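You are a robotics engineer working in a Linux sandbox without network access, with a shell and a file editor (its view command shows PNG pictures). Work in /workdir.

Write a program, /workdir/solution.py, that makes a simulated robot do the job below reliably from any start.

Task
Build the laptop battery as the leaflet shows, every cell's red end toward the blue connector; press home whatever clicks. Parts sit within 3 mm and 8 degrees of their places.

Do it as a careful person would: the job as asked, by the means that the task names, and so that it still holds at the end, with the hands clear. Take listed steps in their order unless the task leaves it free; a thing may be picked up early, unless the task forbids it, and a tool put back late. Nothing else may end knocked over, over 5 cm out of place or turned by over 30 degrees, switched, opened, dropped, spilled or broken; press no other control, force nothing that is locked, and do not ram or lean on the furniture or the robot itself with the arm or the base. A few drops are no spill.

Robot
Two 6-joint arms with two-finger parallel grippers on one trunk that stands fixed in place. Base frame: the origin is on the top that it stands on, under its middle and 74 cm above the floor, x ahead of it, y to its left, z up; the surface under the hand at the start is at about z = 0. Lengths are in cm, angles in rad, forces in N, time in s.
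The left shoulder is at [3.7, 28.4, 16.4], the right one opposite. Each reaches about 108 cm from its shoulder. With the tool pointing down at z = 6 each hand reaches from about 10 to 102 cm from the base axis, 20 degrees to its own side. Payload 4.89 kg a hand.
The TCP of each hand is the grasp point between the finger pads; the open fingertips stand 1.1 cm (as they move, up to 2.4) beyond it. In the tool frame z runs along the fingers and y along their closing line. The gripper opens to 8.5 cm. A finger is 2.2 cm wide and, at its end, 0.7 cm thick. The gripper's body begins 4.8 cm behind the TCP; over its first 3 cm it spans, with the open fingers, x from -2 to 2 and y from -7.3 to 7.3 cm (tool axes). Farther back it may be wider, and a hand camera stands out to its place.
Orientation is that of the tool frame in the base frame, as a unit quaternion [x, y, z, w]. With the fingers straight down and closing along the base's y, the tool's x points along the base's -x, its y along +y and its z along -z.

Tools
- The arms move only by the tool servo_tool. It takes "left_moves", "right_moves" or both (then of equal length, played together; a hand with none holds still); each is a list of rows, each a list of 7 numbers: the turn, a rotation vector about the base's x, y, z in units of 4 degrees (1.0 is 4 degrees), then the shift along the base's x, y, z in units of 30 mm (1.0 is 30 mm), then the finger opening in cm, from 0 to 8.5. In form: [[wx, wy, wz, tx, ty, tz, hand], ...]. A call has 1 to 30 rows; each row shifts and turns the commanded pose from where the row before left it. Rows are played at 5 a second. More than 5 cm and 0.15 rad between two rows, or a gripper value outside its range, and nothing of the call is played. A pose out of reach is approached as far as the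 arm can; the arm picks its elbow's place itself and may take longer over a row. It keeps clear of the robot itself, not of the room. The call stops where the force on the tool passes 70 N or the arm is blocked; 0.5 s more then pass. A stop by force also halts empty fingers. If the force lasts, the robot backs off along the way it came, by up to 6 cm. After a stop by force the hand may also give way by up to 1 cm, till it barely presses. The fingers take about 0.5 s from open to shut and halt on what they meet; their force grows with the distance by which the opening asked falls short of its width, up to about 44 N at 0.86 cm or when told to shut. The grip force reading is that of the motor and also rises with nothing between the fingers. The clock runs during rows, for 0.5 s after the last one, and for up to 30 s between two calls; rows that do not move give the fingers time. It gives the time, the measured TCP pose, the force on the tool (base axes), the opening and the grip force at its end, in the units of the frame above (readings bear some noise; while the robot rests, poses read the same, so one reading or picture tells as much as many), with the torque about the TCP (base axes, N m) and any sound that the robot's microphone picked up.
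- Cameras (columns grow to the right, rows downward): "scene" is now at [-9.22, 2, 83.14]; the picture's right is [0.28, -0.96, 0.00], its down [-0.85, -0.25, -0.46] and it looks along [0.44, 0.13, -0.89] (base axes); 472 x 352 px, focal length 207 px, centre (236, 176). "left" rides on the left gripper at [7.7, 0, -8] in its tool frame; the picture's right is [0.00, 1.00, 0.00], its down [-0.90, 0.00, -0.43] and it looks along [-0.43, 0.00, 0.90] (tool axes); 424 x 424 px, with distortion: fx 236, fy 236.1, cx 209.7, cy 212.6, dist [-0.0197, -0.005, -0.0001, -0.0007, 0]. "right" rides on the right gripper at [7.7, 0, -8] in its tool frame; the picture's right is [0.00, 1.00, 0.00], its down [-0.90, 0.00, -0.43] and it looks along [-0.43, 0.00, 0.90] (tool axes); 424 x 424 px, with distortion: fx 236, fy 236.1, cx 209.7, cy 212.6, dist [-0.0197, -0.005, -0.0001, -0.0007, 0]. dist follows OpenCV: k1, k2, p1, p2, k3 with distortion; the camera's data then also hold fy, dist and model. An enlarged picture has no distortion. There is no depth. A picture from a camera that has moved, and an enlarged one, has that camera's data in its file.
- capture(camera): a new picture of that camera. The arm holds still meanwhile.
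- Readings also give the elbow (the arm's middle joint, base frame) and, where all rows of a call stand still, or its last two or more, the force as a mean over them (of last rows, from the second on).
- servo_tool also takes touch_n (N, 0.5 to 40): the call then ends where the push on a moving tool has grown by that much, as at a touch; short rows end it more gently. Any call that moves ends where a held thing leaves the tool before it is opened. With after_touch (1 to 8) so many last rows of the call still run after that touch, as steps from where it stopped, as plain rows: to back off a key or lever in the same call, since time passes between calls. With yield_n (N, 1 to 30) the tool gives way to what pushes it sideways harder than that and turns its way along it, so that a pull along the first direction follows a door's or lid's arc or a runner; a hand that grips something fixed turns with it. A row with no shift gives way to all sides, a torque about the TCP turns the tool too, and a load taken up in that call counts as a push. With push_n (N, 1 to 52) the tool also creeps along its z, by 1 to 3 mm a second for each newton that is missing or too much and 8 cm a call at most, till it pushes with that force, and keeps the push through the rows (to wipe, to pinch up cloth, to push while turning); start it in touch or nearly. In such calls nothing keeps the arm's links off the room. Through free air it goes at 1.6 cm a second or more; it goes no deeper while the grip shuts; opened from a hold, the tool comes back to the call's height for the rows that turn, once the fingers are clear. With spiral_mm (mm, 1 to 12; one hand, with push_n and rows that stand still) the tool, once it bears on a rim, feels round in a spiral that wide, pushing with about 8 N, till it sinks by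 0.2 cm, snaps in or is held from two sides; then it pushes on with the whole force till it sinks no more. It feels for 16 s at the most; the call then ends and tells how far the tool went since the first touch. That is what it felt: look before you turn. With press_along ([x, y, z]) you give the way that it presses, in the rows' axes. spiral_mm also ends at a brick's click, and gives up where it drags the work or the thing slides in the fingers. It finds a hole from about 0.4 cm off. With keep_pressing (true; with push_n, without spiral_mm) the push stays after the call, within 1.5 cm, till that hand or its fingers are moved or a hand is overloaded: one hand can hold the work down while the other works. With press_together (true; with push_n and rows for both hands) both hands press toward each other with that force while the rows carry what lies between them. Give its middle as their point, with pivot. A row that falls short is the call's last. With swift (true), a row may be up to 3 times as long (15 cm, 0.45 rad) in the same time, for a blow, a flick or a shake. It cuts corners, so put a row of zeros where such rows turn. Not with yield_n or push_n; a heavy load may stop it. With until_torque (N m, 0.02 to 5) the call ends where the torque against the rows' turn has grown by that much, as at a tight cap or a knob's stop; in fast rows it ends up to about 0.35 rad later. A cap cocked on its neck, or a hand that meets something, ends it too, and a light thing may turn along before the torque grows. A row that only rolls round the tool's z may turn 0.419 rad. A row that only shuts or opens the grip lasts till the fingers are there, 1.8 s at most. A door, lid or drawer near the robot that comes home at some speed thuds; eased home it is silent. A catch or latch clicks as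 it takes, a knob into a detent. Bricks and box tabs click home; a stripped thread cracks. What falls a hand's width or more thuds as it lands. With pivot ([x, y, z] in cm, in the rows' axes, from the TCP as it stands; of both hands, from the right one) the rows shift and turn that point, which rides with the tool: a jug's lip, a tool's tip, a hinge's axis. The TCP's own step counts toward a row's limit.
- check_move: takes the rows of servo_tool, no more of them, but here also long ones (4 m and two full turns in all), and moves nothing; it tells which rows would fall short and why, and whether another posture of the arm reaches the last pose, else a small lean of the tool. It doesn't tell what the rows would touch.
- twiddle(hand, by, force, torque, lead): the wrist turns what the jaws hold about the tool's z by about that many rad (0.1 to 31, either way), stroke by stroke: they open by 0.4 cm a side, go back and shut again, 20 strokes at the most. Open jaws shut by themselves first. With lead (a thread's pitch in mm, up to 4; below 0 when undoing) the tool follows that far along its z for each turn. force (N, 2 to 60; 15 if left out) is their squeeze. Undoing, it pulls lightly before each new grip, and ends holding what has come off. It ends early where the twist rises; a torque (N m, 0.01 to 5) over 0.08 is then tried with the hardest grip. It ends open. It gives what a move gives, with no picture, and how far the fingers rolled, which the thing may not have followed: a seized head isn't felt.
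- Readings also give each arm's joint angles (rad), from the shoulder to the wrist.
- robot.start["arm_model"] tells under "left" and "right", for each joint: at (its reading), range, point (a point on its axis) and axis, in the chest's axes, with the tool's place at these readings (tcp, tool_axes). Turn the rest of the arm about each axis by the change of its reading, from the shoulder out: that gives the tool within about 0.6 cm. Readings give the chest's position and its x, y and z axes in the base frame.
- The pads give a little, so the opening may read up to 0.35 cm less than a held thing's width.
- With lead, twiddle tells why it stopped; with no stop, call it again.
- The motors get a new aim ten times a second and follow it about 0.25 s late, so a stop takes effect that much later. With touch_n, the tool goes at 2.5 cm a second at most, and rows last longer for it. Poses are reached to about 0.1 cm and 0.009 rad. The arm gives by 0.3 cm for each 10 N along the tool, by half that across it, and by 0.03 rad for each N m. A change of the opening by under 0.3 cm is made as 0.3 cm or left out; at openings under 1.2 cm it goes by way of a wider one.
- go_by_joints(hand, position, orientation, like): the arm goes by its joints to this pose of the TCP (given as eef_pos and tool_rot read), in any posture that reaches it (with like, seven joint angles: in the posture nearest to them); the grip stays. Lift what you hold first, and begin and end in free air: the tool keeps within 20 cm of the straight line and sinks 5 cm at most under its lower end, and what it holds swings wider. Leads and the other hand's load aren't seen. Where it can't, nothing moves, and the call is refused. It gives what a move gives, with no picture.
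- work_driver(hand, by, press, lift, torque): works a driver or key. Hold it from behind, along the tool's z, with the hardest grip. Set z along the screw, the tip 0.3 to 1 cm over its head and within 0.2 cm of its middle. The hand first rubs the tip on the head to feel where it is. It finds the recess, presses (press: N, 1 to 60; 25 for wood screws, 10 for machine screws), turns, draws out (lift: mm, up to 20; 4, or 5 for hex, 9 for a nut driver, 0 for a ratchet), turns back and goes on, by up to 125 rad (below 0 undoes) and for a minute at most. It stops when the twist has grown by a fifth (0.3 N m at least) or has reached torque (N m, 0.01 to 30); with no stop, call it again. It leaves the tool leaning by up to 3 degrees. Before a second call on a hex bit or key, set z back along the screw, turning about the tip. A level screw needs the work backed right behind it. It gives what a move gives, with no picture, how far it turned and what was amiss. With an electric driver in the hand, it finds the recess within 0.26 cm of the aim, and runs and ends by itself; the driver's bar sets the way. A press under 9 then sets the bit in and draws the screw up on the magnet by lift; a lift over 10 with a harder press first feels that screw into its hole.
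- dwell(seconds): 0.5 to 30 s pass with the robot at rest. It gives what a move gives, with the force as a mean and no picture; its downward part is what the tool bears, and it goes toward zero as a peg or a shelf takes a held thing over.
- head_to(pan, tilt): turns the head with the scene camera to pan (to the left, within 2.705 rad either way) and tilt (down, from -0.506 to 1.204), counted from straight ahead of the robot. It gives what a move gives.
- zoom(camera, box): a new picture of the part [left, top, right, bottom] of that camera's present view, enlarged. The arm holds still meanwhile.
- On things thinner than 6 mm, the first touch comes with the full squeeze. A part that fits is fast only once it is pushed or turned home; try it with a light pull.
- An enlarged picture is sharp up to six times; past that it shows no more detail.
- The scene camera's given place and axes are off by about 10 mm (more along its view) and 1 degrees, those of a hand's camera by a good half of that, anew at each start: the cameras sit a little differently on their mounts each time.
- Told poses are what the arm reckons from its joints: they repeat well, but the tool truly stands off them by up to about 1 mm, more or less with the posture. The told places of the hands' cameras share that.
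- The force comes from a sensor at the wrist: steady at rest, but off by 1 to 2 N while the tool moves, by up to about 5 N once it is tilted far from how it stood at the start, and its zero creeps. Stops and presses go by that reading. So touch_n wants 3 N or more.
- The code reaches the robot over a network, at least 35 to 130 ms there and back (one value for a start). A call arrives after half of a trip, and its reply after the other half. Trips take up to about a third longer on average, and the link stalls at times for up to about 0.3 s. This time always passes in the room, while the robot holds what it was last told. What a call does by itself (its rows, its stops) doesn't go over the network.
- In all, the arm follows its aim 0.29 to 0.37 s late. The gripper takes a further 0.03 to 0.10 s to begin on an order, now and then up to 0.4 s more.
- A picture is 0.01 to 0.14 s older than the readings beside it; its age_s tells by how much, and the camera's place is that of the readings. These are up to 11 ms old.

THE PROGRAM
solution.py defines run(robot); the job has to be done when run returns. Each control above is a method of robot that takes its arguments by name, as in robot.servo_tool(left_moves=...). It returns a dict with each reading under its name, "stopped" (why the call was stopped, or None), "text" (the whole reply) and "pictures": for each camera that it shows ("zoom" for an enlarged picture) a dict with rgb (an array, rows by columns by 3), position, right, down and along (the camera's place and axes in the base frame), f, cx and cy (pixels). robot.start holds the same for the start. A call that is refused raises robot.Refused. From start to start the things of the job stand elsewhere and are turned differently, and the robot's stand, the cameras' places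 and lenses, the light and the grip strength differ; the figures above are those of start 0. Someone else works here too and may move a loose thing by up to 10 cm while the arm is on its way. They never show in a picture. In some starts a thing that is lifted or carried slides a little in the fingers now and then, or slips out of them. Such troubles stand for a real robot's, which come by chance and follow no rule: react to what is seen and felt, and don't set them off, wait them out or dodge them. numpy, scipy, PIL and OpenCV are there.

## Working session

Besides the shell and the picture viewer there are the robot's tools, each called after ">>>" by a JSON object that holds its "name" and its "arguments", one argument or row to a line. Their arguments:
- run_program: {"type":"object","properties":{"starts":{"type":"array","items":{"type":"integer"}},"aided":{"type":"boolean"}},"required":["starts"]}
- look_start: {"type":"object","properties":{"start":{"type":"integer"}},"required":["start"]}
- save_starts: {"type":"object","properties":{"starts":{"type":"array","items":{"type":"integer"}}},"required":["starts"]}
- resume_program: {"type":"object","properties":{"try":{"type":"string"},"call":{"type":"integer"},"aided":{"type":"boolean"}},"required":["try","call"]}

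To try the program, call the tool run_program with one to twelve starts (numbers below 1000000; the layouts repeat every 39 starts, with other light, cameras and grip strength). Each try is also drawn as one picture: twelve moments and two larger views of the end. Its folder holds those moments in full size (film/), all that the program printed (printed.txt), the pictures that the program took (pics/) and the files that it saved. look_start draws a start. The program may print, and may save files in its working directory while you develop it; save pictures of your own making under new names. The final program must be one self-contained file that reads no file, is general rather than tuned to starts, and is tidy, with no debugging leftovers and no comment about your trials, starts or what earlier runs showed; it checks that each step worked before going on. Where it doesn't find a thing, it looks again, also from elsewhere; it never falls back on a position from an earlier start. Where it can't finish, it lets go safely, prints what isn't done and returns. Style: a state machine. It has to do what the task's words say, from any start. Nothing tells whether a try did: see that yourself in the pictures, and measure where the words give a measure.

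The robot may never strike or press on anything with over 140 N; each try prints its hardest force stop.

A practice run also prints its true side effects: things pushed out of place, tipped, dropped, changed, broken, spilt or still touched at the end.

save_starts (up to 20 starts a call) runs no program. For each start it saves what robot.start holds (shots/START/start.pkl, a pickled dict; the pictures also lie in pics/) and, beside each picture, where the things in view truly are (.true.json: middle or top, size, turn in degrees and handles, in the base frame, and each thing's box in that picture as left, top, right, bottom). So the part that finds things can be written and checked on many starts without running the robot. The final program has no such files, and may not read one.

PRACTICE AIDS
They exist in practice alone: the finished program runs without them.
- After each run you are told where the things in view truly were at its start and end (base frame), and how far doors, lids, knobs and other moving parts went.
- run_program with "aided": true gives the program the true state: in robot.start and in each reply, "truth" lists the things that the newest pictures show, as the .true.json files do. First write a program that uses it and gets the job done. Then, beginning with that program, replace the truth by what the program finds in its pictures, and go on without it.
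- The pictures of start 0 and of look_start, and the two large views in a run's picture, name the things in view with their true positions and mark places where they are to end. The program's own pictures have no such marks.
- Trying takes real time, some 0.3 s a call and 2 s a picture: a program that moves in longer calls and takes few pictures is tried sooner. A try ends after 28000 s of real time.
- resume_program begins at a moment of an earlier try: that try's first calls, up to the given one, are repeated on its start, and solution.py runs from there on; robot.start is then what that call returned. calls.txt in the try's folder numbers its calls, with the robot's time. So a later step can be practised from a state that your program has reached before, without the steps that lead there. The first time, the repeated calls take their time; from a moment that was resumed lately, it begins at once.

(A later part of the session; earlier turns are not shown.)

```bash
cd /workdir && cat src/a_geom.py src/b_arm.py
```

```text
"""Builds the laptop battery of the leaflet.  Lengths are in cm, forces in N, angles in degrees unless said."""
from functools import lru_cache
from itertools import chain, combinations, islice, product

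import cv2
import numpy as np
from scipy.ndimage import gaussian_filter1d, map_coordinates
from scipy.optimize import least_squares
from scipy.spatial import ConvexHull
from scipy.spatial.transform import Rotation

# ---------------------------------------------------------------- geometry

X, Y, UP = np.eye(3)
DOWN = np.diag([-1.0, 1.0, -1.0])


def vec(*values):
    return np.array(values, float)


def unit(v):
    return v / np.linalg.norm(v)


def turn(axis, degrees):
    return Rotation.from_rotvec(unit(np.asarray(axis, float)) * np.radians(degrees)).as_matrix()


def rotvec(matrix):
    return Rotation.from_matrix(matrix).as_rotvec()


def angle_between(a, b):
    return np.degrees(np.arccos(np.clip(unit(a) @ unit(b), -1, 1)))


def bearing(v):
    return np.degrees(np.arctan2(v[1], v[0]))


def square_to(v, normal):
    """The unit vector nearest to v that is square to a unit normal."""
    return unit(v - (v @ normal) * normal)


def wrap(degrees, period=360):
    return (degrees + period / 2) % period - period / 2


def axes(x, z):
    """Right-handed axes with z as given and x as near to the given one as can be."""
    z = unit(np.asarray(z, float))
    y = unit(np.cross(z, x))
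    return np.column_stack([np.cross(y, z), y, z])


class Pose:
    """A place and three axes."""

    def __init__(self, p, R=np.eye(3)):
        self.p, self.R = np.array(p, float), np.array(R, float)

    def __call__(self, points):
        return np.asarray(points, float) @ self.R.T + self.p

    def __matmul__(self, other):
        return Pose(self(other.p), self.R @ other.R)

    def local(self, points):
        return (np.asarray(points, float) - self.p) @ self.R

    def inverse(self):
        return Pose(-self.p @ self.R, self.R.T)

    def shifted(self, by):
        return Pose(self.p + by, self.R)

    def raised(self, by):
        return self.shifted(UP * by)

    def turned(self, rotation, about):
        return Pose(about + rotation @ (self.p - about), rotation @ self.R)

    def degrees_from(self, other):
        return np.degrees(np.linalg.norm(rotvec(self.R @ other.R.T)))

    def cm_from(self, other):
        return np.linalg.norm(self.p - other.p)


def flat_pose(p, yaw):
    return Pose(p, turn(UP, yaw))


def spin(axis, degrees):
    return Pose((0, 0, 0), turn(axis, degrees))


class Solid:
    """A box, or a cylinder along its own x, that the arms keep clear of."""

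    def __init__(self, pose, size, cylinder=False):
        self.pose, self.half, self.cylinder = pose, np.asarray(size, float) / 2, cylinder

    def distance(self, points):
        q = np.abs(self.pose.local(np.atleast_2d(points)))
        if self.cylinder:
            q = np.column_stack([q[:, 0], np.hypot(q[:, 1], q[:, 2])]) - self.half[:2]
        else:
            q = q - self.half
        return np.linalg.norm(np.maximum(q, 0), axis=1) + np.minimum(q.max(axis=1), 0)

    def corners(self, margin=0.0):
        return self.pose(corners(2 * (self.half + margin)))


def corners(size, middle=(0, 0, 0)):
    return np.array(list(product((-0.5, 0.5), repeat=3))) * size + middle


def bevelled(size, bevel):
    return np.vstack([corners(size - 2 * bevel * (1 - axis)) for axis in np.eye(3)])


def ring(middle, radius, a, b, count=24):
    t = np.linspace(0, 2 * np.pi, count, endpoint=False)[:, None]
    return np.asarray(middle) + radius * (np.cos(t) * a + np.sin(t) * b)


def skin(ranges, step):
    """Points all over the faces of the box that spans these ranges."""
    ticks = [np.linspace(lo, hi, int(np.ceil(abs(hi - lo) / step)) + 1) for lo, hi in ranges]
    grid = np.stack(np.meshgrid(*ticks, indexing="ij"), axis=-1)
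    outside = np.ones(grid.shape[:3], bool)
    outside[1:-1, 1:-1, 1:-1] = False
    return grid[outside]


# ---------------------------------------------------------------- the arms

class Trouble(Exception):
    """A step did not work out; the state machine decides what comes next."""


CAMERA = Pose((7.7, 0, -8), turn(Y, -25.5) @ turn(UP, 90))
OPEN = 8.5
PAD_HALF = 1.1
UPPER_ARM, FOREARM, WRIST_LINK, WRIST_TO_TCP, WRIST_OFFSET = 42.5, 39.2, 10.0, 24.2, 13.35
FOLDED, ROLL_RANGE = 17.5, 169
TRAVEL_HEIGHT = 9.5
PALM = (((-2, 2), (-6.5, 6.5), (-7.8, -5.2)), ((-3.8, 3.8), (-4.3, 4.3), (-14, -7.8)),
        ((4, 9.6), (-2.6, 2.6), (-11.5, -7.3)), ((-5.6, -3.8), (-2.6, 2.6), (-12, -7.4)))
FINGER_BOXES = 8


def fingertip(opening):
    """How far the fingertips stand beyond the TCP."""
    return np.sqrt(32.66 - (opening / 2 - 0.53) ** 2) - 3.32


def hand_boxes(opening):
    """The fingers and then the rest of the hand as boxes, each given by its ranges along the tool's axes."""
    tip, face = fingertip(opening), opening / 2
    finger = np.array([((-PAD_HALF, PAD_HALF), (face, face + 0.68), (tip - 3.7, tip)),
                       ((-0.75, 0.75), (face + 0.68, face + 1.35), (tip - 3.2, tip - 0.6)),
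                       ((-1.4, 1.4), (face + 0.3, face + 2.2), (tip - 4.8, tip - 3.2)),
                       ((-1.7, 1.7), (face + 0.3, face + 3.2), (tip - 7, tip - 4.8))])
    return np.vstack([finger, finger * [[1], [-1], [1]], PALM])


def hand_solids(tool, opening):
    return [Solid(tool @ Pose(box.mean(axis=1)), np.ptp(box, axis=1)) for box in hand_boxes(opening)]


@lru_cache(maxsize=None)
def hand_points(opening):
    return np.vstack([skin(box, np.clip(np.ptp(box, axis=1).min() / 2, 0.35, 1.2)) for box in hand_boxes(opening)])


class Arm:
    """One arm with its gripper and its camera."""

    def __init__(self, robot, name):
        self.robot, self.name = robot, name
        self.side = 1 if name == "left" else -1
        self.base = np.add(robot.start["chest position"], robot.start["arm_model"][name]["point"][0])
        self.lens = robot.start["pictures"][name]
        self.mount, self.white, self.calibrated = Pose((0, 0, 0)), None, False
        self.offset = np.zeros(3)   # from this arm's pictures to the frame that both arms share
        self.bias = np.zeros(3)     # from its pose readings to that frame
        self.felt = np.zeros(3)     # the share of that which only a touch has shown
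        self.snaps = 0
        self.station = None         # the name of the place where it waits
        self.grip = None            # how it holds a part
        self.read(robot.start)
        self.aim, self.opening = self.pose, OPEN
        self.align(self.lens)

    @property
    def load(self):
        """Points of the held part, in the tool's frame."""
        return None if self.grip is None else self.grip.held(self.grip.kind.points)

    @property
    def part_pose(self):
        return self.pose @ self.grip.held

    # readings

    def read(self, reply):
        rotation = Rotation.from_quat(reply[self.name + "_tool_rot"]).as_matrix()
        self.pose = Pose(reply[self.name + "_eef_pos"] + self.bias, rotation)
        self.width = reply[self.name + "_gripper_width"]
        self.force = np.array(reply[self.name + "_wrist_force"])
        self.snaps += any("snap" in line or "click" in line for line in reply["text"].splitlines() if line.startswith("heard"))

    def align(self, picture):
        """Brings the pose readings into line with the place that a picture tells for the camera."""
        self.correct(picture["position"] + self.offset + self.felt - self.pose(CAMERA.p))

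    def trim(self, change):
        """Corrects the pose readings for good, by what a touch has shown."""
        self.felt = self.felt + change
        self.correct(change)

    def correct(self, change):
        self.bias, self.pose, self.aim = self.bias + change, self.pose.shifted(change), self.aim.shifted(change)

    # kinematics

    def wrist(self, p, z):
        """The wrist's middle, the way that the arm points, and the way from the forearm's end to the wrist."""
        middle = p - WRIST_TO_TCP * z
        out = (middle - self.base)[:2]
        pan = np.arctan2(out[1], out[0]) + self.side * np.arcsin(min(1, WRIST_OFFSET / np.linalg.norm(out)))
        ahead = vec(np.cos(pan), np.sin(pan), 0)
        return middle, ahead, unit(np.cross(z, np.cross(UP, ahead)))

    def roll(self, pose):
        z, x = pose.R[:, 2], -pose.R[:, 0]
        link = self.wrist(pose.p, z)[2]
        return np.degrees(np.arctan2(np.cross(x, link) @ z, link @ x))

    def posed(self, p, z, roll):
        return Pose(p, axes(-turn(-z, roll) @ self.wrist(p, z)[2], z))

    def forearm_end(self, pose):
        """How far out from the shoulder, and how far up, the forearm ends."""
        middle, ahead, link = self.wrist(pose.p, pose.R[:, 2])
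        joint = middle - WRIST_LINK * link - self.base
        return joint @ ahead, joint[2]

    def elbow_room(self, pose):
        """How much farther the wrist is from the shoulder than where the arm folds onto itself."""
        return np.hypot(*self.forearm_end(pose)) - FOLDED

    def links(self, pose):
        """Middles of balls of 5 cm radius that fill the wrist and the forearm; None if the pose is beyond reach."""
        z = pose.R[:, 2]
        middle, ahead, link = self.wrist(pose.p, z)
        joint, (out, up) = middle - WRIST_LINK * link, self.forearm_end(pose)
        span = np.hypot(out, up)
        if not 10 < span < UPPER_ARM + FOREARM - 0.7 or np.linalg.norm((middle - self.base)[:2]) < 20:
            return None
        lift = np.arctan2(up, out) + np.arccos((span ** 2 + UPPER_ARM ** 2 - FOREARM ** 2) / (2 * span * UPPER_ARM))
        elbow = self.base + UPPER_ARM * (np.cos(lift) * ahead + np.sin(lift) * UP)
        spine = [pose.p - 16 * z, middle, middle - 4 * z, middle + 3 * link, joint - 4 * link, joint,
                 self.base + out * ahead + up * UP, elbow]
        return np.vstack([np.linspace(a, b, 4) for a, b in zip(spine, spine[1:])])

    def clearance(self, pose, opening, solids, load=None):
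        """The least distance from the hand, its load and the arm to the solids; negative if the pose won't do."""
        balls = self.links(pose)
        if balls is None:
            return -9.0
        hand = hand_points(round(opening, 1))
        points = pose(hand if load is None else np.vstack([hand, load]))
        least = min(9.0, self.elbow_room(pose), (ROLL_RANGE - abs(self.roll(pose))) / 2)
        for solid in solids:
            least = min(least, solid.distance(balls).min() - 5)
            if solid.distance(pose.p)[0] < 20:
                least = min(least, solid.distance(points).min())
        return least

    def sweep(self, a, b, step=4.0, swing=7.5):
        """Poses from a to b, with the wrist rolling the way that its range allows."""
        roll_a, roll_b = self.roll(a), self.roll(b)
        count = int(np.ceil(max(a.cm_from(b) / step, a.degrees_from(b) / swing, 1e-6)))
        plain = a.degrees_from(b) < 20 and abs(roll_b - roll_a) < 180
        rotation = rotvec(b.R @ a.R.T)
        while True:
            poses = []
            for t in np.arange(1, count + 1) / count:
                p = a.p + (b.p - a.p) * t
                if plain:
                    poses.append(Pose(p, Rotation.from_rotvec(rotation * t).as_matrix() @ a.R))
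                else:
                    z = unit(a.R[:, 2] * (1 - t) + b.R[:, 2] * t)
                    poses.append(self.posed(p, z, roll_a + (roll_b - roll_a) * t))
            widest = max(p.degrees_from(q) for p, q in zip([a] + poses, poses))
            if widest <= swing + 0.3:
                return poses
            count = int(np.ceil(count * widest / swing))

    def trail(self, start, stops, **pace):
        return [p for a, b in zip([start] + stops, stops) for p in self.sweep(a, b, **pace)]

    def rows(self, poses, opening):
        return [[float(v) for v in (*np.degrees(rotvec(b.R @ a.R.T)) / 4, *(b.p - a.p) / 3, opening)]
                for a, b in zip([self.aim] + poses, poses)]

    # planning

    def reaches(self, stops):
        """Asks the robot whether it can pass through these poses."""
        for step in (2.5, 4, 6, 9, 14, 22, 40):
            poses = self.trail(self.aim, stops, step=step, swing=3 * step)
            if len(poses) <= 30:
                break
        try:
            reply = self.robot.check_move(**{self.name + "_moves": self.rows(poses[:30], self.opening)})
        except self.robot.Refused:
            return False
        return "every row is in reach" in reply["text"]

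    def route(self, goal, solids, opening=OPEN, then=(), ways=()):
        """Stops on a free way to goal, from where the arm can also go on through the poses of then; or None.

        The given ways are tried before the arm's own.
        """
        start, load = self.aim, self.load
        opening = opening if self.grip is None else self.grip.width
        margin = min(1.0, *(self.clearance(end, opening, solids, load) for end in (start, goal))) - 0.05
        if self.links(goal) is None:
            return None
        height = max(TRAVEL_HEIGHT, min(start.p[2], goal.p[2]))
        risen, over = (pose.raised(max(0, height - pose.p[2])) for pose in (start, goal))
        middle = self.posed(vec(31, (start.p[1] + goal.p[1]) / 2, max(height, 18)), -UP, (self.roll(start) + self.roll(goal)) / 2)
        backed = [pose.shifted(vec(np.clip(pose.p[0], 30, 36) - pose.p[0], 0, 3)) for pose in (risen, over)]
        refusals = 0
        for stops in (*ways, [goal], [risen, over, goal], [risen, middle, over, goal], [risen, *backed, over, goal],
                      [risen, middle, goal], [middle, goal]):
            stops = [b for a, b in zip([start] + stops, stops) if a.cm_from(b) > 0.01 or a.degrees_from(b) > 0.1] or [goal]
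            poses = self.trail(start, stops, step=2.0, swing=10)
            room = (self.clearance(p, opening, solids, load) - self.berth(p, start, goal, margin) for p in poses)
            if refusals < 2 + len(ways) and all(r >= 0 for r in room):
                if self.reaches(stops + list(then)):
                    return stops
                refusals += 1
        return None

    @staticmethod
    def berth(pose, start, goal, at_ends):
        """The room to leave round the arm: more in mid-way, where it is fast and cuts corners."""
        away = min(np.linalg.norm((pose.p - end.p)[:2]) for end in (start, goal))
        return min(1.4, at_ends + 0.2 * away)

    # moving

    def play(self, poses, **options):
        """Runs through the poses, one to a row; True if a touch ended it."""
        for first in range(0, len(poses), 30):
            batch = poses[first:first + 30]
            reply = self.robot.servo_tool(**{self.name + "_moves": self.rows(batch, self.opening)}, **options)
            self.read(reply)
            self.station = None
            stopped = reply["stopped"]
            self.aim = self.pose if stopped else batch[-1]
            if not stopped:
                continue
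            if "as much as was asked" in stopped:
                return True
            if "left the tool" in stopped:
                raise Trouble("the part slipped out of the fingers")
            raise Trouble("the %s arm was stopped: %s" % (self.name, stopped))
        return False

    def move(self, *stops, opening=None, step=4.0):
        """Goes through free air to the last stop and makes sure that it got there."""
        if opening is not None and self.grip is None:
            self.opening = opening
        goal = stops[-1]
        self.play(self.trail(self.aim, list(stops), step=step) + [goal])
        for attempt in range(5):
            if self.is_at(goal, 0.14, 0.7) or not self.is_at(goal, 4, 20) or np.linalg.norm(self.force) > 12:
                break
            if attempt % 2:
                self.aim = self.pose
            self.play(self.sweep(self.aim, goal, step=1.0) + [goal])
        if not self.is_at(goal, 0.3, 1.5):
            raise Trouble("the %s arm fell short" % self.name)

    def is_at(self, goal, cm, degrees):
        return self.pose.cm_from(goal) < cm and self.pose.degrees_from(goal) < degrees

    def settle(self):
        """Trims the last of the sideways error off the pose, for a close fit."""
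        goal = self.aim
        for _ in range(4):
            error = (goal.p - self.pose.p) * (1, 1, 0)
            if np.linalg.norm(error) < 0.045:
                return
            self.play([goal.shifted(0.7 * error)])
            self.aim = goal

    def feel(self, goal, force=4.0, step=0.12, fast_for=0.0):
        """Creeps straight to goal, the first stretch briskly; True if it met something on the way."""
        way = goal.p - self.aim.p
        fast_for = min(fast_for, np.linalg.norm(way) - 0.05)
        poses, start = [], self.aim
        if fast_for > 0:
            start = Pose(self.aim.p + unit(way) * fast_for, goal.R)
            poses = self.sweep(self.aim, start, step=0.45)
        return self.play(poses + self.sweep(start, goal, step=step) + [goal], touch_n=force)

    def push(self, most, lowest):
        """Presses straight down, ever harder, till a catch snaps, the force is reached or the TCP is as low as told."""
        snaps = self.snaps
        for _ in range(12):
            if self.snaps > snaps or self.force[2] > most - 2 or self.pose.p[2] < lowest:
                return
            self.play([self.aim.raised(-min(0.25, 0.03 * (most - self.force[2])))])

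    def set_fingers(self, opening):
        self.opening = min(OPEN, opening)
        self.play([self.aim] * 2)

    def has(self, grip):
        """Whether the fingers stand as far apart as they should in that grip."""
        return max(0.06, grip.narrowest - 0.38) < self.width < grip.width + 0.35

    def snap(self, target=None, field=None):
        """A picture, enlarged round target so that it spans field cm there."""
        box = [0.0, 0.0, 424.0, 424.0]
        if target is not None:
            x, y, depth = (self.pose @ CAMERA @ self.mount).local(target)
            f = self.lens["f"]
            half = np.clip(f * field / 2 / depth, 35.5, 211)
            middle = np.clip(vec(self.lens["cx"] + f * x / depth, self.lens["cy"] + f * y / depth), half, 424 - half)
            box = [float(v) for v in (*(middle - half), *(middle + half))]
        picture = self.robot.zoom(camera=self.name, box=box)["pictures"]["zoom"]
        self.align(picture)
        return View(picture, self)
```

```bash
cd /workdir && cat src/e_parts.py | head -330
```

```text
# ---------------------------------------------------------------- the parts
# A part's own axes are the shell's axes once it is in its place.

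class Grip:
    """A way to hold a part, and what that is for: to "fit" it, to "move", to "roll" it over or to "pass" it on."""

    def __init__(self, kind, part_pose, purpose, cost, pad_end, approach, closing, landing=None):
        self.kind, self.part_pose, self.purpose, self.cost = kind, part_pose, purpose, cost
        self.width = 2 * kind.extent(closing)
        askew = purpose == "move" and max(abs(closing)) < 0.99
        self.narrowest = min(kind.size) if askew else self.width        # a part that is taken askew may turn square
        hand = Pose(pad_end - fingertip(self.width) * approach, np.column_stack([np.cross(closing, approach), closing, approach]))
        self.held = hand.inverse()                                      # the part's pose in the tool's frame
        self.landing = -part_pose.R[2] if landing is None else landing  # its own way that is down when it is put aside
        self.flush = pad_end @ approach > kind.boundary(approach)       # whether the fingertips reach past its underside
        self.grounded = False                                           # and have to be felt down onto what bears it
        self.opening = self.stops = None

    def tool_at(self, part_pose):
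        return part_pose @ self.held.inverse()

    @property
    def tool(self):
        return self.tool_at(self.part_pose)

    @property
    def from_above(self):
        return self.tool.R[2, 2] < -0.62

    @property
    def bite(self):
        """How much of a pad, in square cm, lies against the part."""
        pad = [(x, 0, fingertip(self.width) - z) for x, z in product(np.arange(-1.05, 1.1, 0.1), np.arange(0.05, 2, 0.1))]
        return 0.01 * np.sum(self.kind.solid(self.held).distance(pad) < 0)

    @property
    def landing_height(self):
        """How high the part's middle is when it, or else the pad, first touches what it is put aside on."""
        pad = hand_solids(self.held.inverse(), self.width)[0]
        return max(self.kind.extent(self.landing), np.max(pad.corners() @ self.landing))


def lowest_axis(pose):
    """The own axis of a pose, with its sign, that points most nearly down."""
    index = np.argmax(np.abs(pose.R[2]))
    return -np.sign(pose.R[2, index]) * np.eye(3)[index]


def laid_flat(pose):
    """The pose turned the least so that one of its own axes points straight down."""
    down = pose.R @ lowest_axis(pose)
    return pose.turned(turn(np.cross(down, -UP) + 1e-9, angle_between(down, -UP)), pose.p)


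def top_up(pose):
    """Of the poses of a part whose top and bottom are alike, the one with its z the higher."""
    return pose if pose.R[2, 2] >= 0 else pose @ spin(X, 180)


def toward_robot(direction):
    return bearing(-direction if direction[0] > 0 else direction)


class Kind:
    """What all parts of one kind have in common."""

    name, size, tint = "", None, ""
    closing = Y                 # the own axis along which the fingers close to put it in
    depth = 0.6                 # how far the fingertips then reach below its top
    leans, shifts = (0,), (0,)  # how the hand may lean about the closing line for that, and stand off its middle
    skews = (0,)                # how far off square the fingers may close on it, only to move it
    slacks = (1.1, 0.6)         # how much wider than the part the fingers open to reach for it
    release = 0.5               # and to let go of it in the shell
    twins = (0, 180)            # turns about its z after which it looks the same
    entry = 1.3                 # height over its seat at which it can first meet something
    caught = 0.28               # if it stops higher than this over its seat, it has missed its place
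    gentle = 4                  # the force with which it is felt in
    steps = vec(0.09, 0.09, 2)  # the steps along, across and round in which its place is felt for
    snaps = False               # whether it has to be pressed home
    play = None                 # how far along and across it may be seen off its seat, if that has to be looked at
    press_points = (0,)         # where along its x the fingertips press or feel its top
    field, leeway = 8.0, 180    # the span of a close picture, and how far a side view may swing
    free = vec(0.6, 0.6, 0.5, 6, 6, 10)

    def __init__(self):
        self.points = skin(np.outer(self.size, (-0.5, 0.5)), 0.8)

    # shape

    def solid(self, pose):
        return Solid(pose, self.size)

    def extent(self, direction):
        """How far the part reaches from its middle in one of its own directions."""
        return np.abs(direction) @ self.size / 2

    def boundary(self, direction):
        """How far it is from its middle to its surface in one of its own directions."""
        return np.min(self.size / 2 / np.maximum(np.abs(direction), 1e-6))

    def turned_by(self, pose, seat):
        return pose.degrees_from(seat)

    # seeing it

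    def outlines(self, view, pose):
        """Convex pieces of the model: own points, the tint that sets it off, and whether it has more or less of it."""
        return [(corners(self.size), self.tint, 1)]

    def spot(self, view, bench):
        """Rough poses of the parts of this kind that a picture shows."""
        return []

    def measure(self, pose, views, reach=0.6):
        return fit(self, pose, views, self.free, reach=reach)

    def sides(self, pose):
        """The ways, as azimuths, from which it is looked at besides from above."""
        return (180,)

    def candidates(self, pose, views, bench):
        """Poses near the given one that may be the part's, each with how well the views bear it out."""
        starts = [pose] + [spotted for spotted in self.spot(views[0], bench) if 0.3 < spotted.cm_from(pose) < 5]
        return [self.measure(start.raised(rise), views, 0.9) for start in starts
                for rise in ((0, 1, -1) if bench.over_shell(start.p, 2) else (0,))]

    def named(self, pose, views):
        """Of the poses that have the same outline, the one that the part is to be known by."""
        return pose

    def recognise(self, part, views, bench):
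        """The part's pose, and how well the views bear that out."""
        fits = [bench.lay(self, views, *result) for result in self.candidates(part.pose, views, bench)]
        fits = [(pose, support * (1 if bench.bears(part, pose) else 0.6)) for pose, support in fits
                if not bench.accounted_for(self, pose, but=part)]
        pose, support = max(fits, key=lambda result: result[1] + 0.1 * (laid_flat(result[0]).degrees_from(result[0]) < 1),
                            default=(part.pose, 0.0))
        return self.named(pose, views), support

    # holding it

    def holds(self, pose, purpose, cost, closing, down, reach, leans=(0,), shifts=(0,)):
        """Grips that close along one own direction and come along another, till the fingertips are reach past the middle."""
        for sign, lean, shift in product((1, -1), leans, shifts):
            pad_end = down * (reach - PAD_HALF * abs(np.sin(np.radians(lean)))) + shift * np.cross(closing, down)
            yield Grip(self, pose, purpose, cost + abs(lean) / 12 + abs(shift), pad_end, turn(closing, lean) @ down, sign * closing)

    def fitting_grips(self, pose, place):
        reach = (place.depth or self.depth) - self.size[2] / 2
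        return self.holds(pose, "fit", 0, self.closing, -UP, reach, self.leans, self.shifts)

    def righting_grips(self, pose):
        """Grips for a part that does not lie as it is to go in."""
        return []

    def moving_grips(self, pose):
        for axis, skew in product(np.eye(3), self.skews):
            if abs(axis @ pose.R[2]) < 0.6 and 2 * self.extent(axis) < 7.5:
                down = square_to(-pose.R[2], axis)
                closing, half, cost = turn(down, skew) @ axis, self.boundary(down), 10 + abs(skew) / 8
                if half < 0.3:
                    yield from self.holds(pose, "move", cost, closing, down, half + 0.1, (0,), (0, 0.6, -0.6, 1.5, -1.5))
                    continue
                for depth, shallow in ((min(1.1, 2 * half - 0.12), 0), (0.5, 2))[:1 + (half > 0.5)]:
                    grips = self.holds(pose, "move", cost + shallow, closing, down, depth - half, (0, 15, -15, 30, -30), (0, 0.6, -0.6))
                    yield from (grip for grip in grips if grip.bite > 0.3)

    def grips(self, pose, place):
        return [*self.fitting_grips(pose, place), *self.righting_grips(pose), *self.moving_grips(pose)]


class Slab(Kind):
    """A thin part that goes in on edge; its bottom tapers."""

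    TAPER = vec(0.11, 0.11, 0.18)
    passing_shifts = (0,)   # where along it one hand may hold it out to the other

    def ends(self, pose):
        """Frames in the middles of both ends of its upper face, with x outward, y toward its top and z out of the face."""
        thin, long = np.eye(3)[np.argsort(self.size)[[0, 2]]]
        face = thin * np.sign(thin @ pose.R[2])
        return [pose @ Pose((end + face) * self.size / 2, np.column_stack([end, UP, face])) for end in (long, -long)]

    def uprightness(self, end, view):
        """How much better one of its ends fits a view as it is than upside down."""
        half, (cut, _, rise) = self.size[2] / 2, self.TAPER
        outline = np.array([(-0.5, half), (0, half), (0, rise - half), (-cut, -half), (-0.5, -half)])
        return outline_merit(view, end, outline) - outline_merit(view, end, outline * (1, -1))

    def righting_grips(self, pose):
        """If it lies flat: grips across its top and bottom edges, from which the other hand can take it."""
        down = -pose.R[2]
        if max(abs(down[2]), abs(down[np.argmax(self.size)])) > 0.35:
            return []
        return self.holds(pose, "pass", 3, square_to(UP, down), down, self.boundary(down) + 0.1, (0,), self.passing_shifts)


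class Plate(Slab):
    name, size, tint = "contact plate", vec(0.12, 4.6, 1.8), "bright"
    leans, slacks, entry, caught, press_points, leeway = (0, 12, -12), (1.0, 0.6), 1.2, 0.55, (), 60
    play, passing_shifts, DOMES = (0.55, 0.3), (0, 0.4, -0.4), 1.1

    def solid(self, pose):
        return Solid(pose, (0.25, 4.6, 1.8))

    def extent(self, direction):
        return max(super().extent(direction), 0.125)

    def domes(self, side):
        return [np.vstack([ring((side * x, y, 0), r, Y, UP, 16) for x, r in ((0.06, 0.44), (0.125, 0.22))])
                for y in (-self.DOMES, self.DOMES)]

    def outlines(self, view, pose):
        facing = unit(pose.local(view.camera.p))
        pieces = []
        if pose.R[2, 2] > 0.7 and facing[2] > 0.3:
            pieces.append((corners(self.size * (1, 1, 0), (0, 0, 0.9)), "bright", 1))
        if abs(facing[0]) > 0.22:
            pieces += [(dome, "gold", 1) for dome in self.domes(np.sign(facing[0]))] + [(corners(self.size), "bright", 0)]
        return pieces

    def dome_pairs(self, view, z, slack):
        domes = [middle for middle, area, _ in view.blobs(view.tint("gold") > 0.3, z) if 0.05 < area < 1.0]
        return [(a, b) for i, a in enumerate(domes) for b in domes[:i] if abs(np.linalg.norm(a - b) - 2 * self.DOMES) < slack]

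    def spot(self, view, bench):
        for a, b in self.dome_pairs(view, bench.top + 0.8, 0.33):
            yield Pose((a + b) / 2, axes(square_to(view.camera.p - a, unit(a - b)), UP))
        for _, _, outline in view.blobs(view.tint("pale") > 1.8, bench.top + 1.8):
            middle, length, width, heading = rectangle(outline)
            if abs(length - self.size[1]) < 0.5 and width < 0.45 and bench.over_shell(middle):
                yield flat_pose(middle - 0.9 * UP, heading - 90)

    def sides(self, pose):
        front = bearing(pose.R[:, 0] * np.sign(pose.R[2, 0] + 0.3) + 1e-3 * pose.R[:, 2])
        return front - 35, front + 35

    def candidates(self, pose, views, bench):
        if bench.over_shell(pose.p):
            standing, support = fit(STANDING_PLATE, flat_pose(pose.p, bearing(pose.R[:, 1]) - 90), views, vec(0.6, 0.6, 0.6, 8, 0.1, 10), pose.R)
            yield standing, support - 0.25
        else:
            yield self.measure(pose, views, 0.4)
        domes = self.locate_domes(pose, views)
        if domes is None:
            return
        along = unit(domes[1] - domes[0])
        for tip in range(-75, 91, 15):
            start = Pose(domes.mean(axis=0), axes(np.cross(along, UP), square_to(UP, along)) @ turn(Y, tip))
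            start = start.shifted(-0.09 * np.sign(start.local(views[-1].camera.p)[0]) * start.R[:, 0])
            if start.p[2] - self.extent(start.R[2]) > bench.ground(start.p) - 0.35:
                yield fit(self, start, views, vec(0.1, 0.1, 0.1, 2, 8, 2), start.R, 0.2)

    def locate_domes(self, pose, views):
        """Where the pair of domes nearest to pose is, by the views that agree best about it; or None."""
        sightings = [[(view, np.array(pair)) for pair in self.dome_pairs(view, pose.p[2], 0.6)] for view in views]
        found = []
        for these, those in combinations(sightings, 2):
            for (view_a, a), (view_b, b) in product(these, those):
                b = b if (a[1] - a[0]) @ (b[1] - b[0]) > 0 else b[::-1]
                domes, gaps = triangulate(view_a, view_a.project(a), view_b, view_b.project(b))
                off, misfit = np.linalg.norm(domes.mean(axis=0) - pose.p), abs(np.linalg.norm(domes[1] - domes[0]) - 2 * self.DOMES)
                if gaps.max() < 0.3 and misfit < 0.3 and off < 4:
                    found.append((off + 3 * (gaps.max() + misfit), domes))
        return min(found, key=lambda result: result[0], default=(0, None))[1]

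    def named(self, pose, views):
        pose = top_up(pose)
        return pose if pose.local(views[-1].camera.p)[0] > 0 else pose @ spin(UP, 180)


class StandingPlate(Plate):
    """A plate as it shows in the shell, which its faces mirror: its top and, end-on, what of its end is over the rim."""

    def outlines(self, view, pose):
        facing = unit(pose.local(view.camera.p))[1]
        top = corners(self.size * (1, 1, 0), (0, 0, 0.9))
        end = corners((self.size[0], 0, 1.0), (0, np.sign(facing) * self.size[1] / 2, 0.4))
        return [(piece, "bright", 1) for piece in ((top, end) if abs(facing) > 0.55 else (top,))]

    def measure(self, pose, views, reach=0.2):
        starts = [pose @ Pose((shift, 0, 0), turn(Y, lean)) for shift in (0, 0.18, -0.18) for lean in (0, 9, -9)]
        return max((fit(self, start, views, vec(0.2, 0.05, 0.05, 0.5, 10, 3), pose.R, reach) for start in starts),
                   key=lambda result: result[1])


class Cell(Kind):
    name, size, tint = "cell", vec(6.5, 1.8, 1.8), "cell"
    depth, leans, shifts, twins, entry, caught, field = 1.2, (0, 10, -10), (0, 0.4, -0.4), (0,), 2.1, 1.3, 10.0
    free = vec(0.8, 0.8, 0.6, 8, 8, 12)
    ROLLS = (0, 15, -15, 28, -28)

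    def solid(self, pose):
        return Solid(pose, self.size, cylinder=True)

    def extent(self, direction):
        return 3.25 * abs(direction[0]) + 0.9 * np.hypot(*direction[1:])

    def turned_by(self, pose, seat):
        return angle_between(pose.R[:, 0], seat.R[:, 0])

    def outlines(self, view, pose):
        def tube(*xs):
            return np.vstack([ring((x, 0, 0), 0.89, Y, UP) for x in xs])
        return [(tube(-3.25, 3.16), "cell", 1), (tube(2.2, 3.16), "red", 1)]

    def measure(self, pose, views, reach=0.6):
        pose, support = super().measure(pose, views, reach)
        return Pose(pose.p, axes(pose.R[:, 0], square_to(UP, pose.R[:, 0]))), support

    def spot(self, view, bench):
        body = np.array([(-x, y, 0) for x in np.linspace(1, 5.6, 10) for y in (-0.6, 0, 0.6)])
        for band, area, _ in view.blobs(view.tint("red") > 0.5, bench.top + 0.9):
            if 0.7 < area < 7:
                band = bench.settle(view, band, 0.9)
                green = np.array([view.sample(view.tint("green"), view.project(flat_pose(band, yaw)(body))).mean()
                                  for yaw in range(0, 360, 4)])
                peaks = [i for i in np.flatnonzero(green > 0.6) if np.argmax(np.roll(green, 5 - i)[:11]) == 5]
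                fits = [self.measure(flat_pose(band, 4 * i) @ Pose((-2.7, 0, 0)), [view], 0.9) for i in peaks]
                pose, support = max(fits, key=lambda result: result[1], default=(None, 0.0))
                if support > 0.35:
                    yield pose

    def fitting_grips(self, pose, place):
        for roll in self.ROLLS:
            yield from self.holds(pose @ spin(X, roll), "fit", abs(roll) / 12, Y, -UP, self.depth - 0.9, self.leans, self.shifts)

    def moving_grips(self, pose):
```

```bash
cd /workdir && cat src/e_parts.py | tail -n +331
```

```text
        for roll in self.ROLLS:
            yield from self.holds(pose @ spin(X, roll), "move", 10 + abs(roll) / 12, Y, -UP, 0.45,
                                  (0, 20, -20, 32, -32, 42, -42), (0, 1.4, -1.4))
        yield from self.holds(pose, "move", 16, X, -UP, 0.4, (0, 20, -20))
        yield from self.holds(pose, "move", 18, Y, -UP, 0.08, (0,), (0, 1.4, -1.4))


class Box(Kind):
    """A part that is a plain box of one colour, and may lie on any of its faces."""

    free = vec(0.5, 0.5, 0.6, 15, 15, 15)
    FACES = (np.eye(3), turn(X, 90), turn(Y, 90))
    TIPS = [np.eye(3)] + [turn(axis, degrees) for axis in (X, Y) for degrees in (22, -22, 45, -45)]
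    ROLL = 78

    def patches(self, view, z):
        """The patches of a close picture that may be this part, as View.blobs gives them."""
        least = 0.4 * np.prod(np.sort(self.size)[:2])
        return [blob for blob in view.blobs(view.mask(self.tint, 0.5, cv2.MORPH_CLOSE, 9), z) if blob[1] > least]

    def candidates(self, pose, views, bench):
        yield self.measure(pose, views, 0.6)
        patches = [min(self.patches(view, pose.p[2]), key=lambda patch: np.linalg.norm(patch[0] - pose.p), default=None) for view in views]
        if None in patches:
            return
        shapes = [view.project(patch[2]).astype(np.float32) for view, patch in zip(views, patches)]
        middles = [vec(m["m10"], m["m01"])[None] / max(m["m00"], 1e-6) for m in map(cv2.moments, shapes)]
        middle = np.mean([triangulate(views[i - 1], middles[i - 1], views[i], middles[i])[0][0] for i in range(len(views))], axis=0)
        if not np.linalg.norm(middle - pose.p) < 4:
            return
        heading, body = rectangle(patches[0][2])[3], bevelled(self.size, 0.06)

        def overlap(guess):
            total = 0
            for view, shape in zip(views, shapes):
                hull = cv2.convexHull(view.project(guess(body)).astype(np.float32))
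                both = cv2.intersectConvexConvex(hull, shape)[0]
                total += both / (cv2.contourArea(hull) + cv2.contourArea(shape) - both)
            return total

        guesses = [max((Pose(middle, turn(UP, heading + yaw) @ tip @ face) for yaw in range(0, 360, 10)), key=overlap)
                   for tip in self.TIPS for face in self.FACES]
        for guess in guesses[:3] + sorted(guesses[3:], key=overlap)[-3:]:
            yield self.measure(guess, views, 0.25 + 0.05 * max(self.size))

    def named(self, pose, views):
        return top_up(pose)

    def righting_grips(self, pose):
        down = lowest_axis(pose)
        side = np.eye(3)[np.argmin(self.size[:2])]
        for aim in (side, -side) if down[2] > 0.5 else () if down[2] < -0.5 else (-UP,):
            closing = np.cross(down, aim)
            landing = turn(closing, self.ROLL) @ down
            for rank, lean in enumerate((35, 43, 28)):
                approach = turn(closing, lean) @ down
                pad = np.cross(approach, closing) * PAD_HALF
                lowest = (self.extent(down) - 0.12 - abs(pad @ down), self.extent(landing) - abs(pad @ landing), 0)
                pad_end = np.linalg.solve(np.array([down, landing, closing]), lowest)
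                for sign in (1, -1):
                    yield Grip(self, pose, "roll", 3 + rank, pad_end, approach, sign * closing, landing)


class Block(Box):
    """A small box that goes in with its marked face up."""

    field, skews, slacks, gentle, snaps = 6.0, (0, 20, -20, 40, -40), (0.9, 0.5), 10, True

    def outlines(self, view, pose):
        return [(bevelled(self.size, 0.06), self.tint, 1)]

    def spot(self, view, bench):
        small, middling, large = np.sort(self.size)
        for middle, area, outline in view.blobs(view.mask(self.tint, 0.4), bench.top + small / 2):
            _, length, width, heading = rectangle(outline)
            if 0.2 < area / (middling * large) < 2.6 and width > 0.75 * small and length < 1.7 * np.linalg.norm(self.size):
                yield flat_pose(bench.settle(view, middle, small / 2), heading)

    def sides(self, pose):
        return 140, 220

    def marked(self, view, pixels):
        """Which of the pixels have the colour of its mark."""
        raise NotImplementedError

    def plainness(self, view, pose, marked):
        """How plainly its top face shows the mark, given which points of that face have the mark's colour."""
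        return marked.mean()

    def marking(self, view, pose):
        """How plainly its top face shows the mark; None if that face is not in plain view."""
        face = pose([(x, y, self.size[2] / 2) for x in np.linspace(-0.42, 0.42, 15) * self.size[0]
                     for y in np.linspace(-0.42, 0.42, 25) * self.size[1]])
        pixels = view.project(face)
        if unit(view.camera.p - pose.p) @ pose.R[:, 2] < 0.25 or not view.inside(pixels).all():
            return None
        own = view.sample(view.tint(self.tint), pixels) > 0.5
        marked = self.marked(view, pixels) & ~own
        return self.plainness(view, pose, marked) if own.mean() > 0.3 and (own | marked).mean() > 0.7 else None

    def orient(self, pose, views):
        """The pose with its z out of the marked face; None if neither end face shows."""
        ends = (pose, pose @ spin(X, 180))
        shares = [max((s for s in (self.marking(view, end) for view in views) if s is not None), default=None) for end in ends]
        if shares[0] is None and shares[1] is None:
            return None
        return ends[int(np.argmax([0.1 if share is None else share for share in shares]))]

    def named(self, pose, views):
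        return self.orient(pose, views) or pose


class Fuse(Block):
    name, size, tint = "thermal fuse", vec(1.2, 0.7, 1.4), "gold"
    depth, shifts, entry = 0.5, (0, 0.3, -0.3), 0.9

    def marked(self, view, pixels):
        return view.sample(view.saturation, pixels) < 0.4

    def plainness(self, view, pose, marked):
        """By how much both pads are paler than the strip between them."""
        patch = np.array([(x, y, self.size[2] / 2) for x, y in product((-0.06, 0, 0.06), repeat=2)])
        spots = np.array([[patch + (x + pad, y, 0) for pad in (0, -0.32, 0.32)] for x, y in product((-0.09, 0, 0.09), repeat=2)])
        between, *pads = view.sample(view.saturation, view.project(pose(spots))).mean(axis=2).T
        return np.max(between - np.maximum(*pads))


class Connector(Block):
    name, size, tint = "connector", vec(1.2, 2.4, 2.2), "blue"
    depth, shifts, entry = 0.6, (0, 0.3, -0.3), 1.1

    def marked(self, view, pixels):
        return view.sample(view.rgb[..., 0] - 0.9 * view.rgb[..., 2], pixels) > 0


class Circuit(Slab, Box):
    name, size, tint = "protection board", vec(12.0, 0.3, 1.9), "circuit"
    depth, slacks, release, entry, caught, press_points, field, leeway = 0.45, (1.0, 0.6), 0.36, 1.2, 0.55, (-4, 4), 15.0, 60
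    steps, play, passing_shifts = vec(0.12, 0.09, 0.7), (0.24, 0.4), (3.2, -3.2, 4.2, -4.2, 5, -5)
    free = vec(0.8, 0.8, 0.4, 10, 10, 6)

    def outlines(self, view, pose):
        points = np.vstack([corners(self.size - self.TAPER * UP, self.TAPER * UP / 2), corners(self.size - 2 * self.TAPER * (1, 1, 0))])
        facing = unit(pose.local(view.camera.p))
        if abs(facing[1]) < 0.2:
            points[points[:, 2] * facing[2] < 0, 0] *= 0.85
        return [(points, self.tint, 1)]

    def patches(self, view, z):
        for level in (0.25, 0.55, 0.75, 0.9):
            for blob in view.blobs(view.mask(self.tint, level, pixels=2), z):
                _, length, width, _ = rectangle(blob[2])
                if 10.5 < length < 14.5 and width < 2.9:
                    yield blob

    def spot(self, view, bench):
        for _, _, outline in self.patches(view, bench.top + 0.95):
            middle, _, _, heading = rectangle(outline)
            yield flat_pose(bench.settle(view, middle, 0.95), heading)

    def sides(self, pose):
        return (toward_robot(np.cross(pose.R[:, 0], UP)),)

    def overhang(self, view, seat):
        """How far across from its seat its top edge, the lightest green there, shows in a view from above."""
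        across = np.arange(-55, 56) / 100
        pixels = view.project(seat([[(x, y, self.size[2] / 2) for x in np.linspace(-5.5, 5.5, 45)] for y in across]))
        lightness = view.sample(view.tint("green") * view.value, pixels).mean(axis=1)
        return across[15:-15][np.argmax(np.convolve(lightness, np.ones(31), "valid"))]

    def moving_grips(self, pose):
        yield from super().moving_grips(pose)
        down = square_to(-pose.R[2], X)
        yield from self.holds(pose, "move", 12, np.cross(X, down), down, self.extent(down) - 0.12, (0,), (0, 2, -2, 4, -4))


class Clamp(Box):
    name, size, tint = "cell clamp", vec(1.6, 3.4, 0.4), "bright"
    closing, depth, release, entry, gentle, snaps, field = X, 0.45, 0.6, 0.7, 8, True, 6.0

    def outlines(self, view, pose):
        facing = unit(pose.local(view.camera.p))[2]
        hole = [(ring((0, 0, 0.2 * np.sign(facing)), 0.16, X, Y, 12), "bright", -1)] if abs(facing) > 0.4 else []
        return [(corners(self.size), "bright", 1)] + hole

    def measure(self, pose, views, reach=0.6):
        pose, support = super().measure(pose, views, reach)
        inside = pose(skin(np.outer(self.size, (-0.35, 0.35)), 0.3))
        return pose, support * np.mean([view.sample(view.saturation, view.project(inside)) < 0.25 for view in views])

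    def patches(self, view, z):
        for level in (1.22, 1.6, 2.2):
            for blob in view.blobs(view.mask("pale", level, pixels=max(2, int(0.22 * view.scale(view.at_height(vec(212, 212), z))))), z):
                _, length, width, _ = rectangle(blob[2])
                if 1.3 < length < 4.6 and 0.3 < width < 2.4 and blob[1] > 0.72 * length * width:
                    yield blob

    def spot(self, view, bench):
        for _, _, outline in self.patches(view, bench.top + 1.1):
            middle, length, width, heading = rectangle(outline)
            if 2.9 < length < 4.2 and 1.2 < width < 2.2:
                yield flat_pose(bench.settle(view, middle, 1.1) - 0.1 * UP, wrap(heading, 180) - 90)

    def righting_grips(self, pose):
        """If it is upside down: grips by its ends with a corner of the pads, to tip it past its edge so that it falls over."""
        if pose.R[2, 2] > -0.7:
            yield from super().righting_grips(pose)
            return
        for closing, lean in product((Y, -Y), (46, 48)):
            approach = turn(closing, lean) @ UP
            pad_end = 0.1 * UP - 0.3 * np.cross(closing, UP) - PAD_HALF * np.cross(approach, closing)
            yield Grip(self, pose, "roll", 3, pad_end, approach, -closing, turn(closing, 110) @ UP)


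class LevelClamp(Clamp):
    """A clamp as it shows on the board, from which its sides can't be told: by its uppermost face."""

    def outlines(self, view, pose):
        down = lowest_axis(pose)
        return [(corners(self.size * (1 - np.abs(down)), -down * self.size / 2), "bright", 1)] + super().outlines(view, pose)[1:]


class Cover(Kind):
    name, size, tint = "upper shell", vec(24.18, 5.6, 1.7), "dark"
    depth, slacks, release, twins, entry, caught, field, leeway = 1.1, (1.4, 0.8), 1.0, (0,), 1.9, 0.32, 29.0, 60
    gentle, snaps, press_points = 8, True, (0, -8, 8)
    steps = vec(0.12, 0.08, 0.35)
    free = vec(0.8, 0.8, 0.6, 6, 6, 5)
    LABEL_SIZE, LABEL_MIDDLE = vec(14.5, 4.03, 0), vec(-1.8, 0, 0.85)

    def outlines(self, view, pose):
        return [(corners(self.size), "dark", 1), (corners(self.LABEL_SIZE, self.LABEL_MIDDLE), "dark", -1)]

    def measure(self, pose, views, reach=0.6):
        """Starts from that of the two poses with the label in the same place whose long end lies on dark."""
        long_end = [(x, y, 0.85) for x in np.linspace(9.5, 11.7, 6) for y in (-2.2, -1.2, 0, 1.2, 2.2)]
        poses = (pose, pose.turned(turn(pose.R[:, 2], 180), pose(self.LABEL_MIDDLE)))
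        shades = [sum(view.sample(view.value, view.project(pose(long_end))).mean() for view in views) for pose in poses]
        return super().measure(poses[int(shades[1] < 0.9 * shades[0])], views, reach)

    def spot(self, view, bench):
        light = (view.value > 0.38 * np.percentile(view.value, 85)) & (view.saturation < 0.35)
        light = cv2.morphologyEx(light.astype(np.uint8), cv2.MORPH_OPEN, np.ones((2, 2))) > 0
        for _, area, outline in view.blobs(light, bench.top + 1.7):
            middle, length, width, heading = rectangle(outline)
            if abs(length - self.LABEL_SIZE[0]) < 1.8 and abs(width - self.LABEL_SIZE[1]) < 0.8 and area > 0.6 * length * width:
                pose, support = self.measure(flat_pose(bench.settle(view, middle, 1.7), heading) @ Pose(-self.LABEL_MIDDLE), [view], 0.9)
                if support > 0.35:
                    yield pose

    def sides(self, pose):
        return (toward_robot(pose.R[:, 1]),)

    def moving_grips(self, pose):
        for reach in (0.25, -0.2):
            yield from self.holds(pose, "move", 10 - 4 * reach, Y, -UP, reach, (0, 15, -15), (0, 3, -3))


PLATE, CELL, FUSE, CONNECTOR, CIRCUIT, CLAMP, COVER = LOOSE_KINDS = (
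    Plate(), Cell(), Fuse(), Connector(), Circuit(), Clamp(), Cover())
STANDING_PLATE, LEVEL_CLAMP = StandingPlate(), LevelClamp()


class Place:
    """One place in the shell that a part is to take."""

    def __init__(self, kind, middle, depth=None, upright=()):
        self.kind, self.seat = kind, Pose(middle)
        self.depth = depth              # of the grip, where the shell leaves less room than usual
        self.upright = list(upright)    # the places of the plates that are to be seen upright before this one is filled
        self.filled, self.tries, self.corrections = False, 0, 0
        self.searched = False           # whether all the bench has been searched for its part
        self.snaps_before = 0           # how many snaps had been heard when it was begun

    def __str__(self):
        return "%s at (%.1f, %.1f) cm from the shell's middle" % (self.kind.name, *self.seat.p[:2])


def leaflet_steps():
    """The places in the leaflet's order."""
    plates = [Place(PLATE, (slot, MIDDLE_RIB, 1.1), depth=0.38 if slot == SLOTS[0] else None) for slot in SLOTS]
    cells = [Place(CELL, (bay, row, 1.1), upright=plates if (bay, row) == (BAYS[0], ROWS[0]) else ()) for row in ROWS for bay in BAYS]
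    return [*plates, *cells,
            Place(FUSE, (10.88, -1.595, 1.4), upright=plates[3:]), Place(CONNECTOR, (10.88, 0.635, 1.5)),
            Place(CIRCUIT, (BAYS[1], 2.365, 1.15), upright=plates[1:3]),
            *(Place(CLAMP, (peg, MIDDLE_RIB, 2.23)) for peg in PEGS),
            Place(COVER, (0, 0, 1.85), upright=plates[::3])]


class Part:
    """A loose part that has been seen."""

    def __init__(self, kind, pose):
        self.kind, self.pose = kind, pose
        self.failures = 0
        self.proven = False     # whether it has been recognised from close by
        self.doubted = None     # its pose when it last seemed to have moved
        self.pressed = False    # whether it has been pressed where it lies now
        self.inverted = False   # whether it is upside down, though it doesn't look it
```

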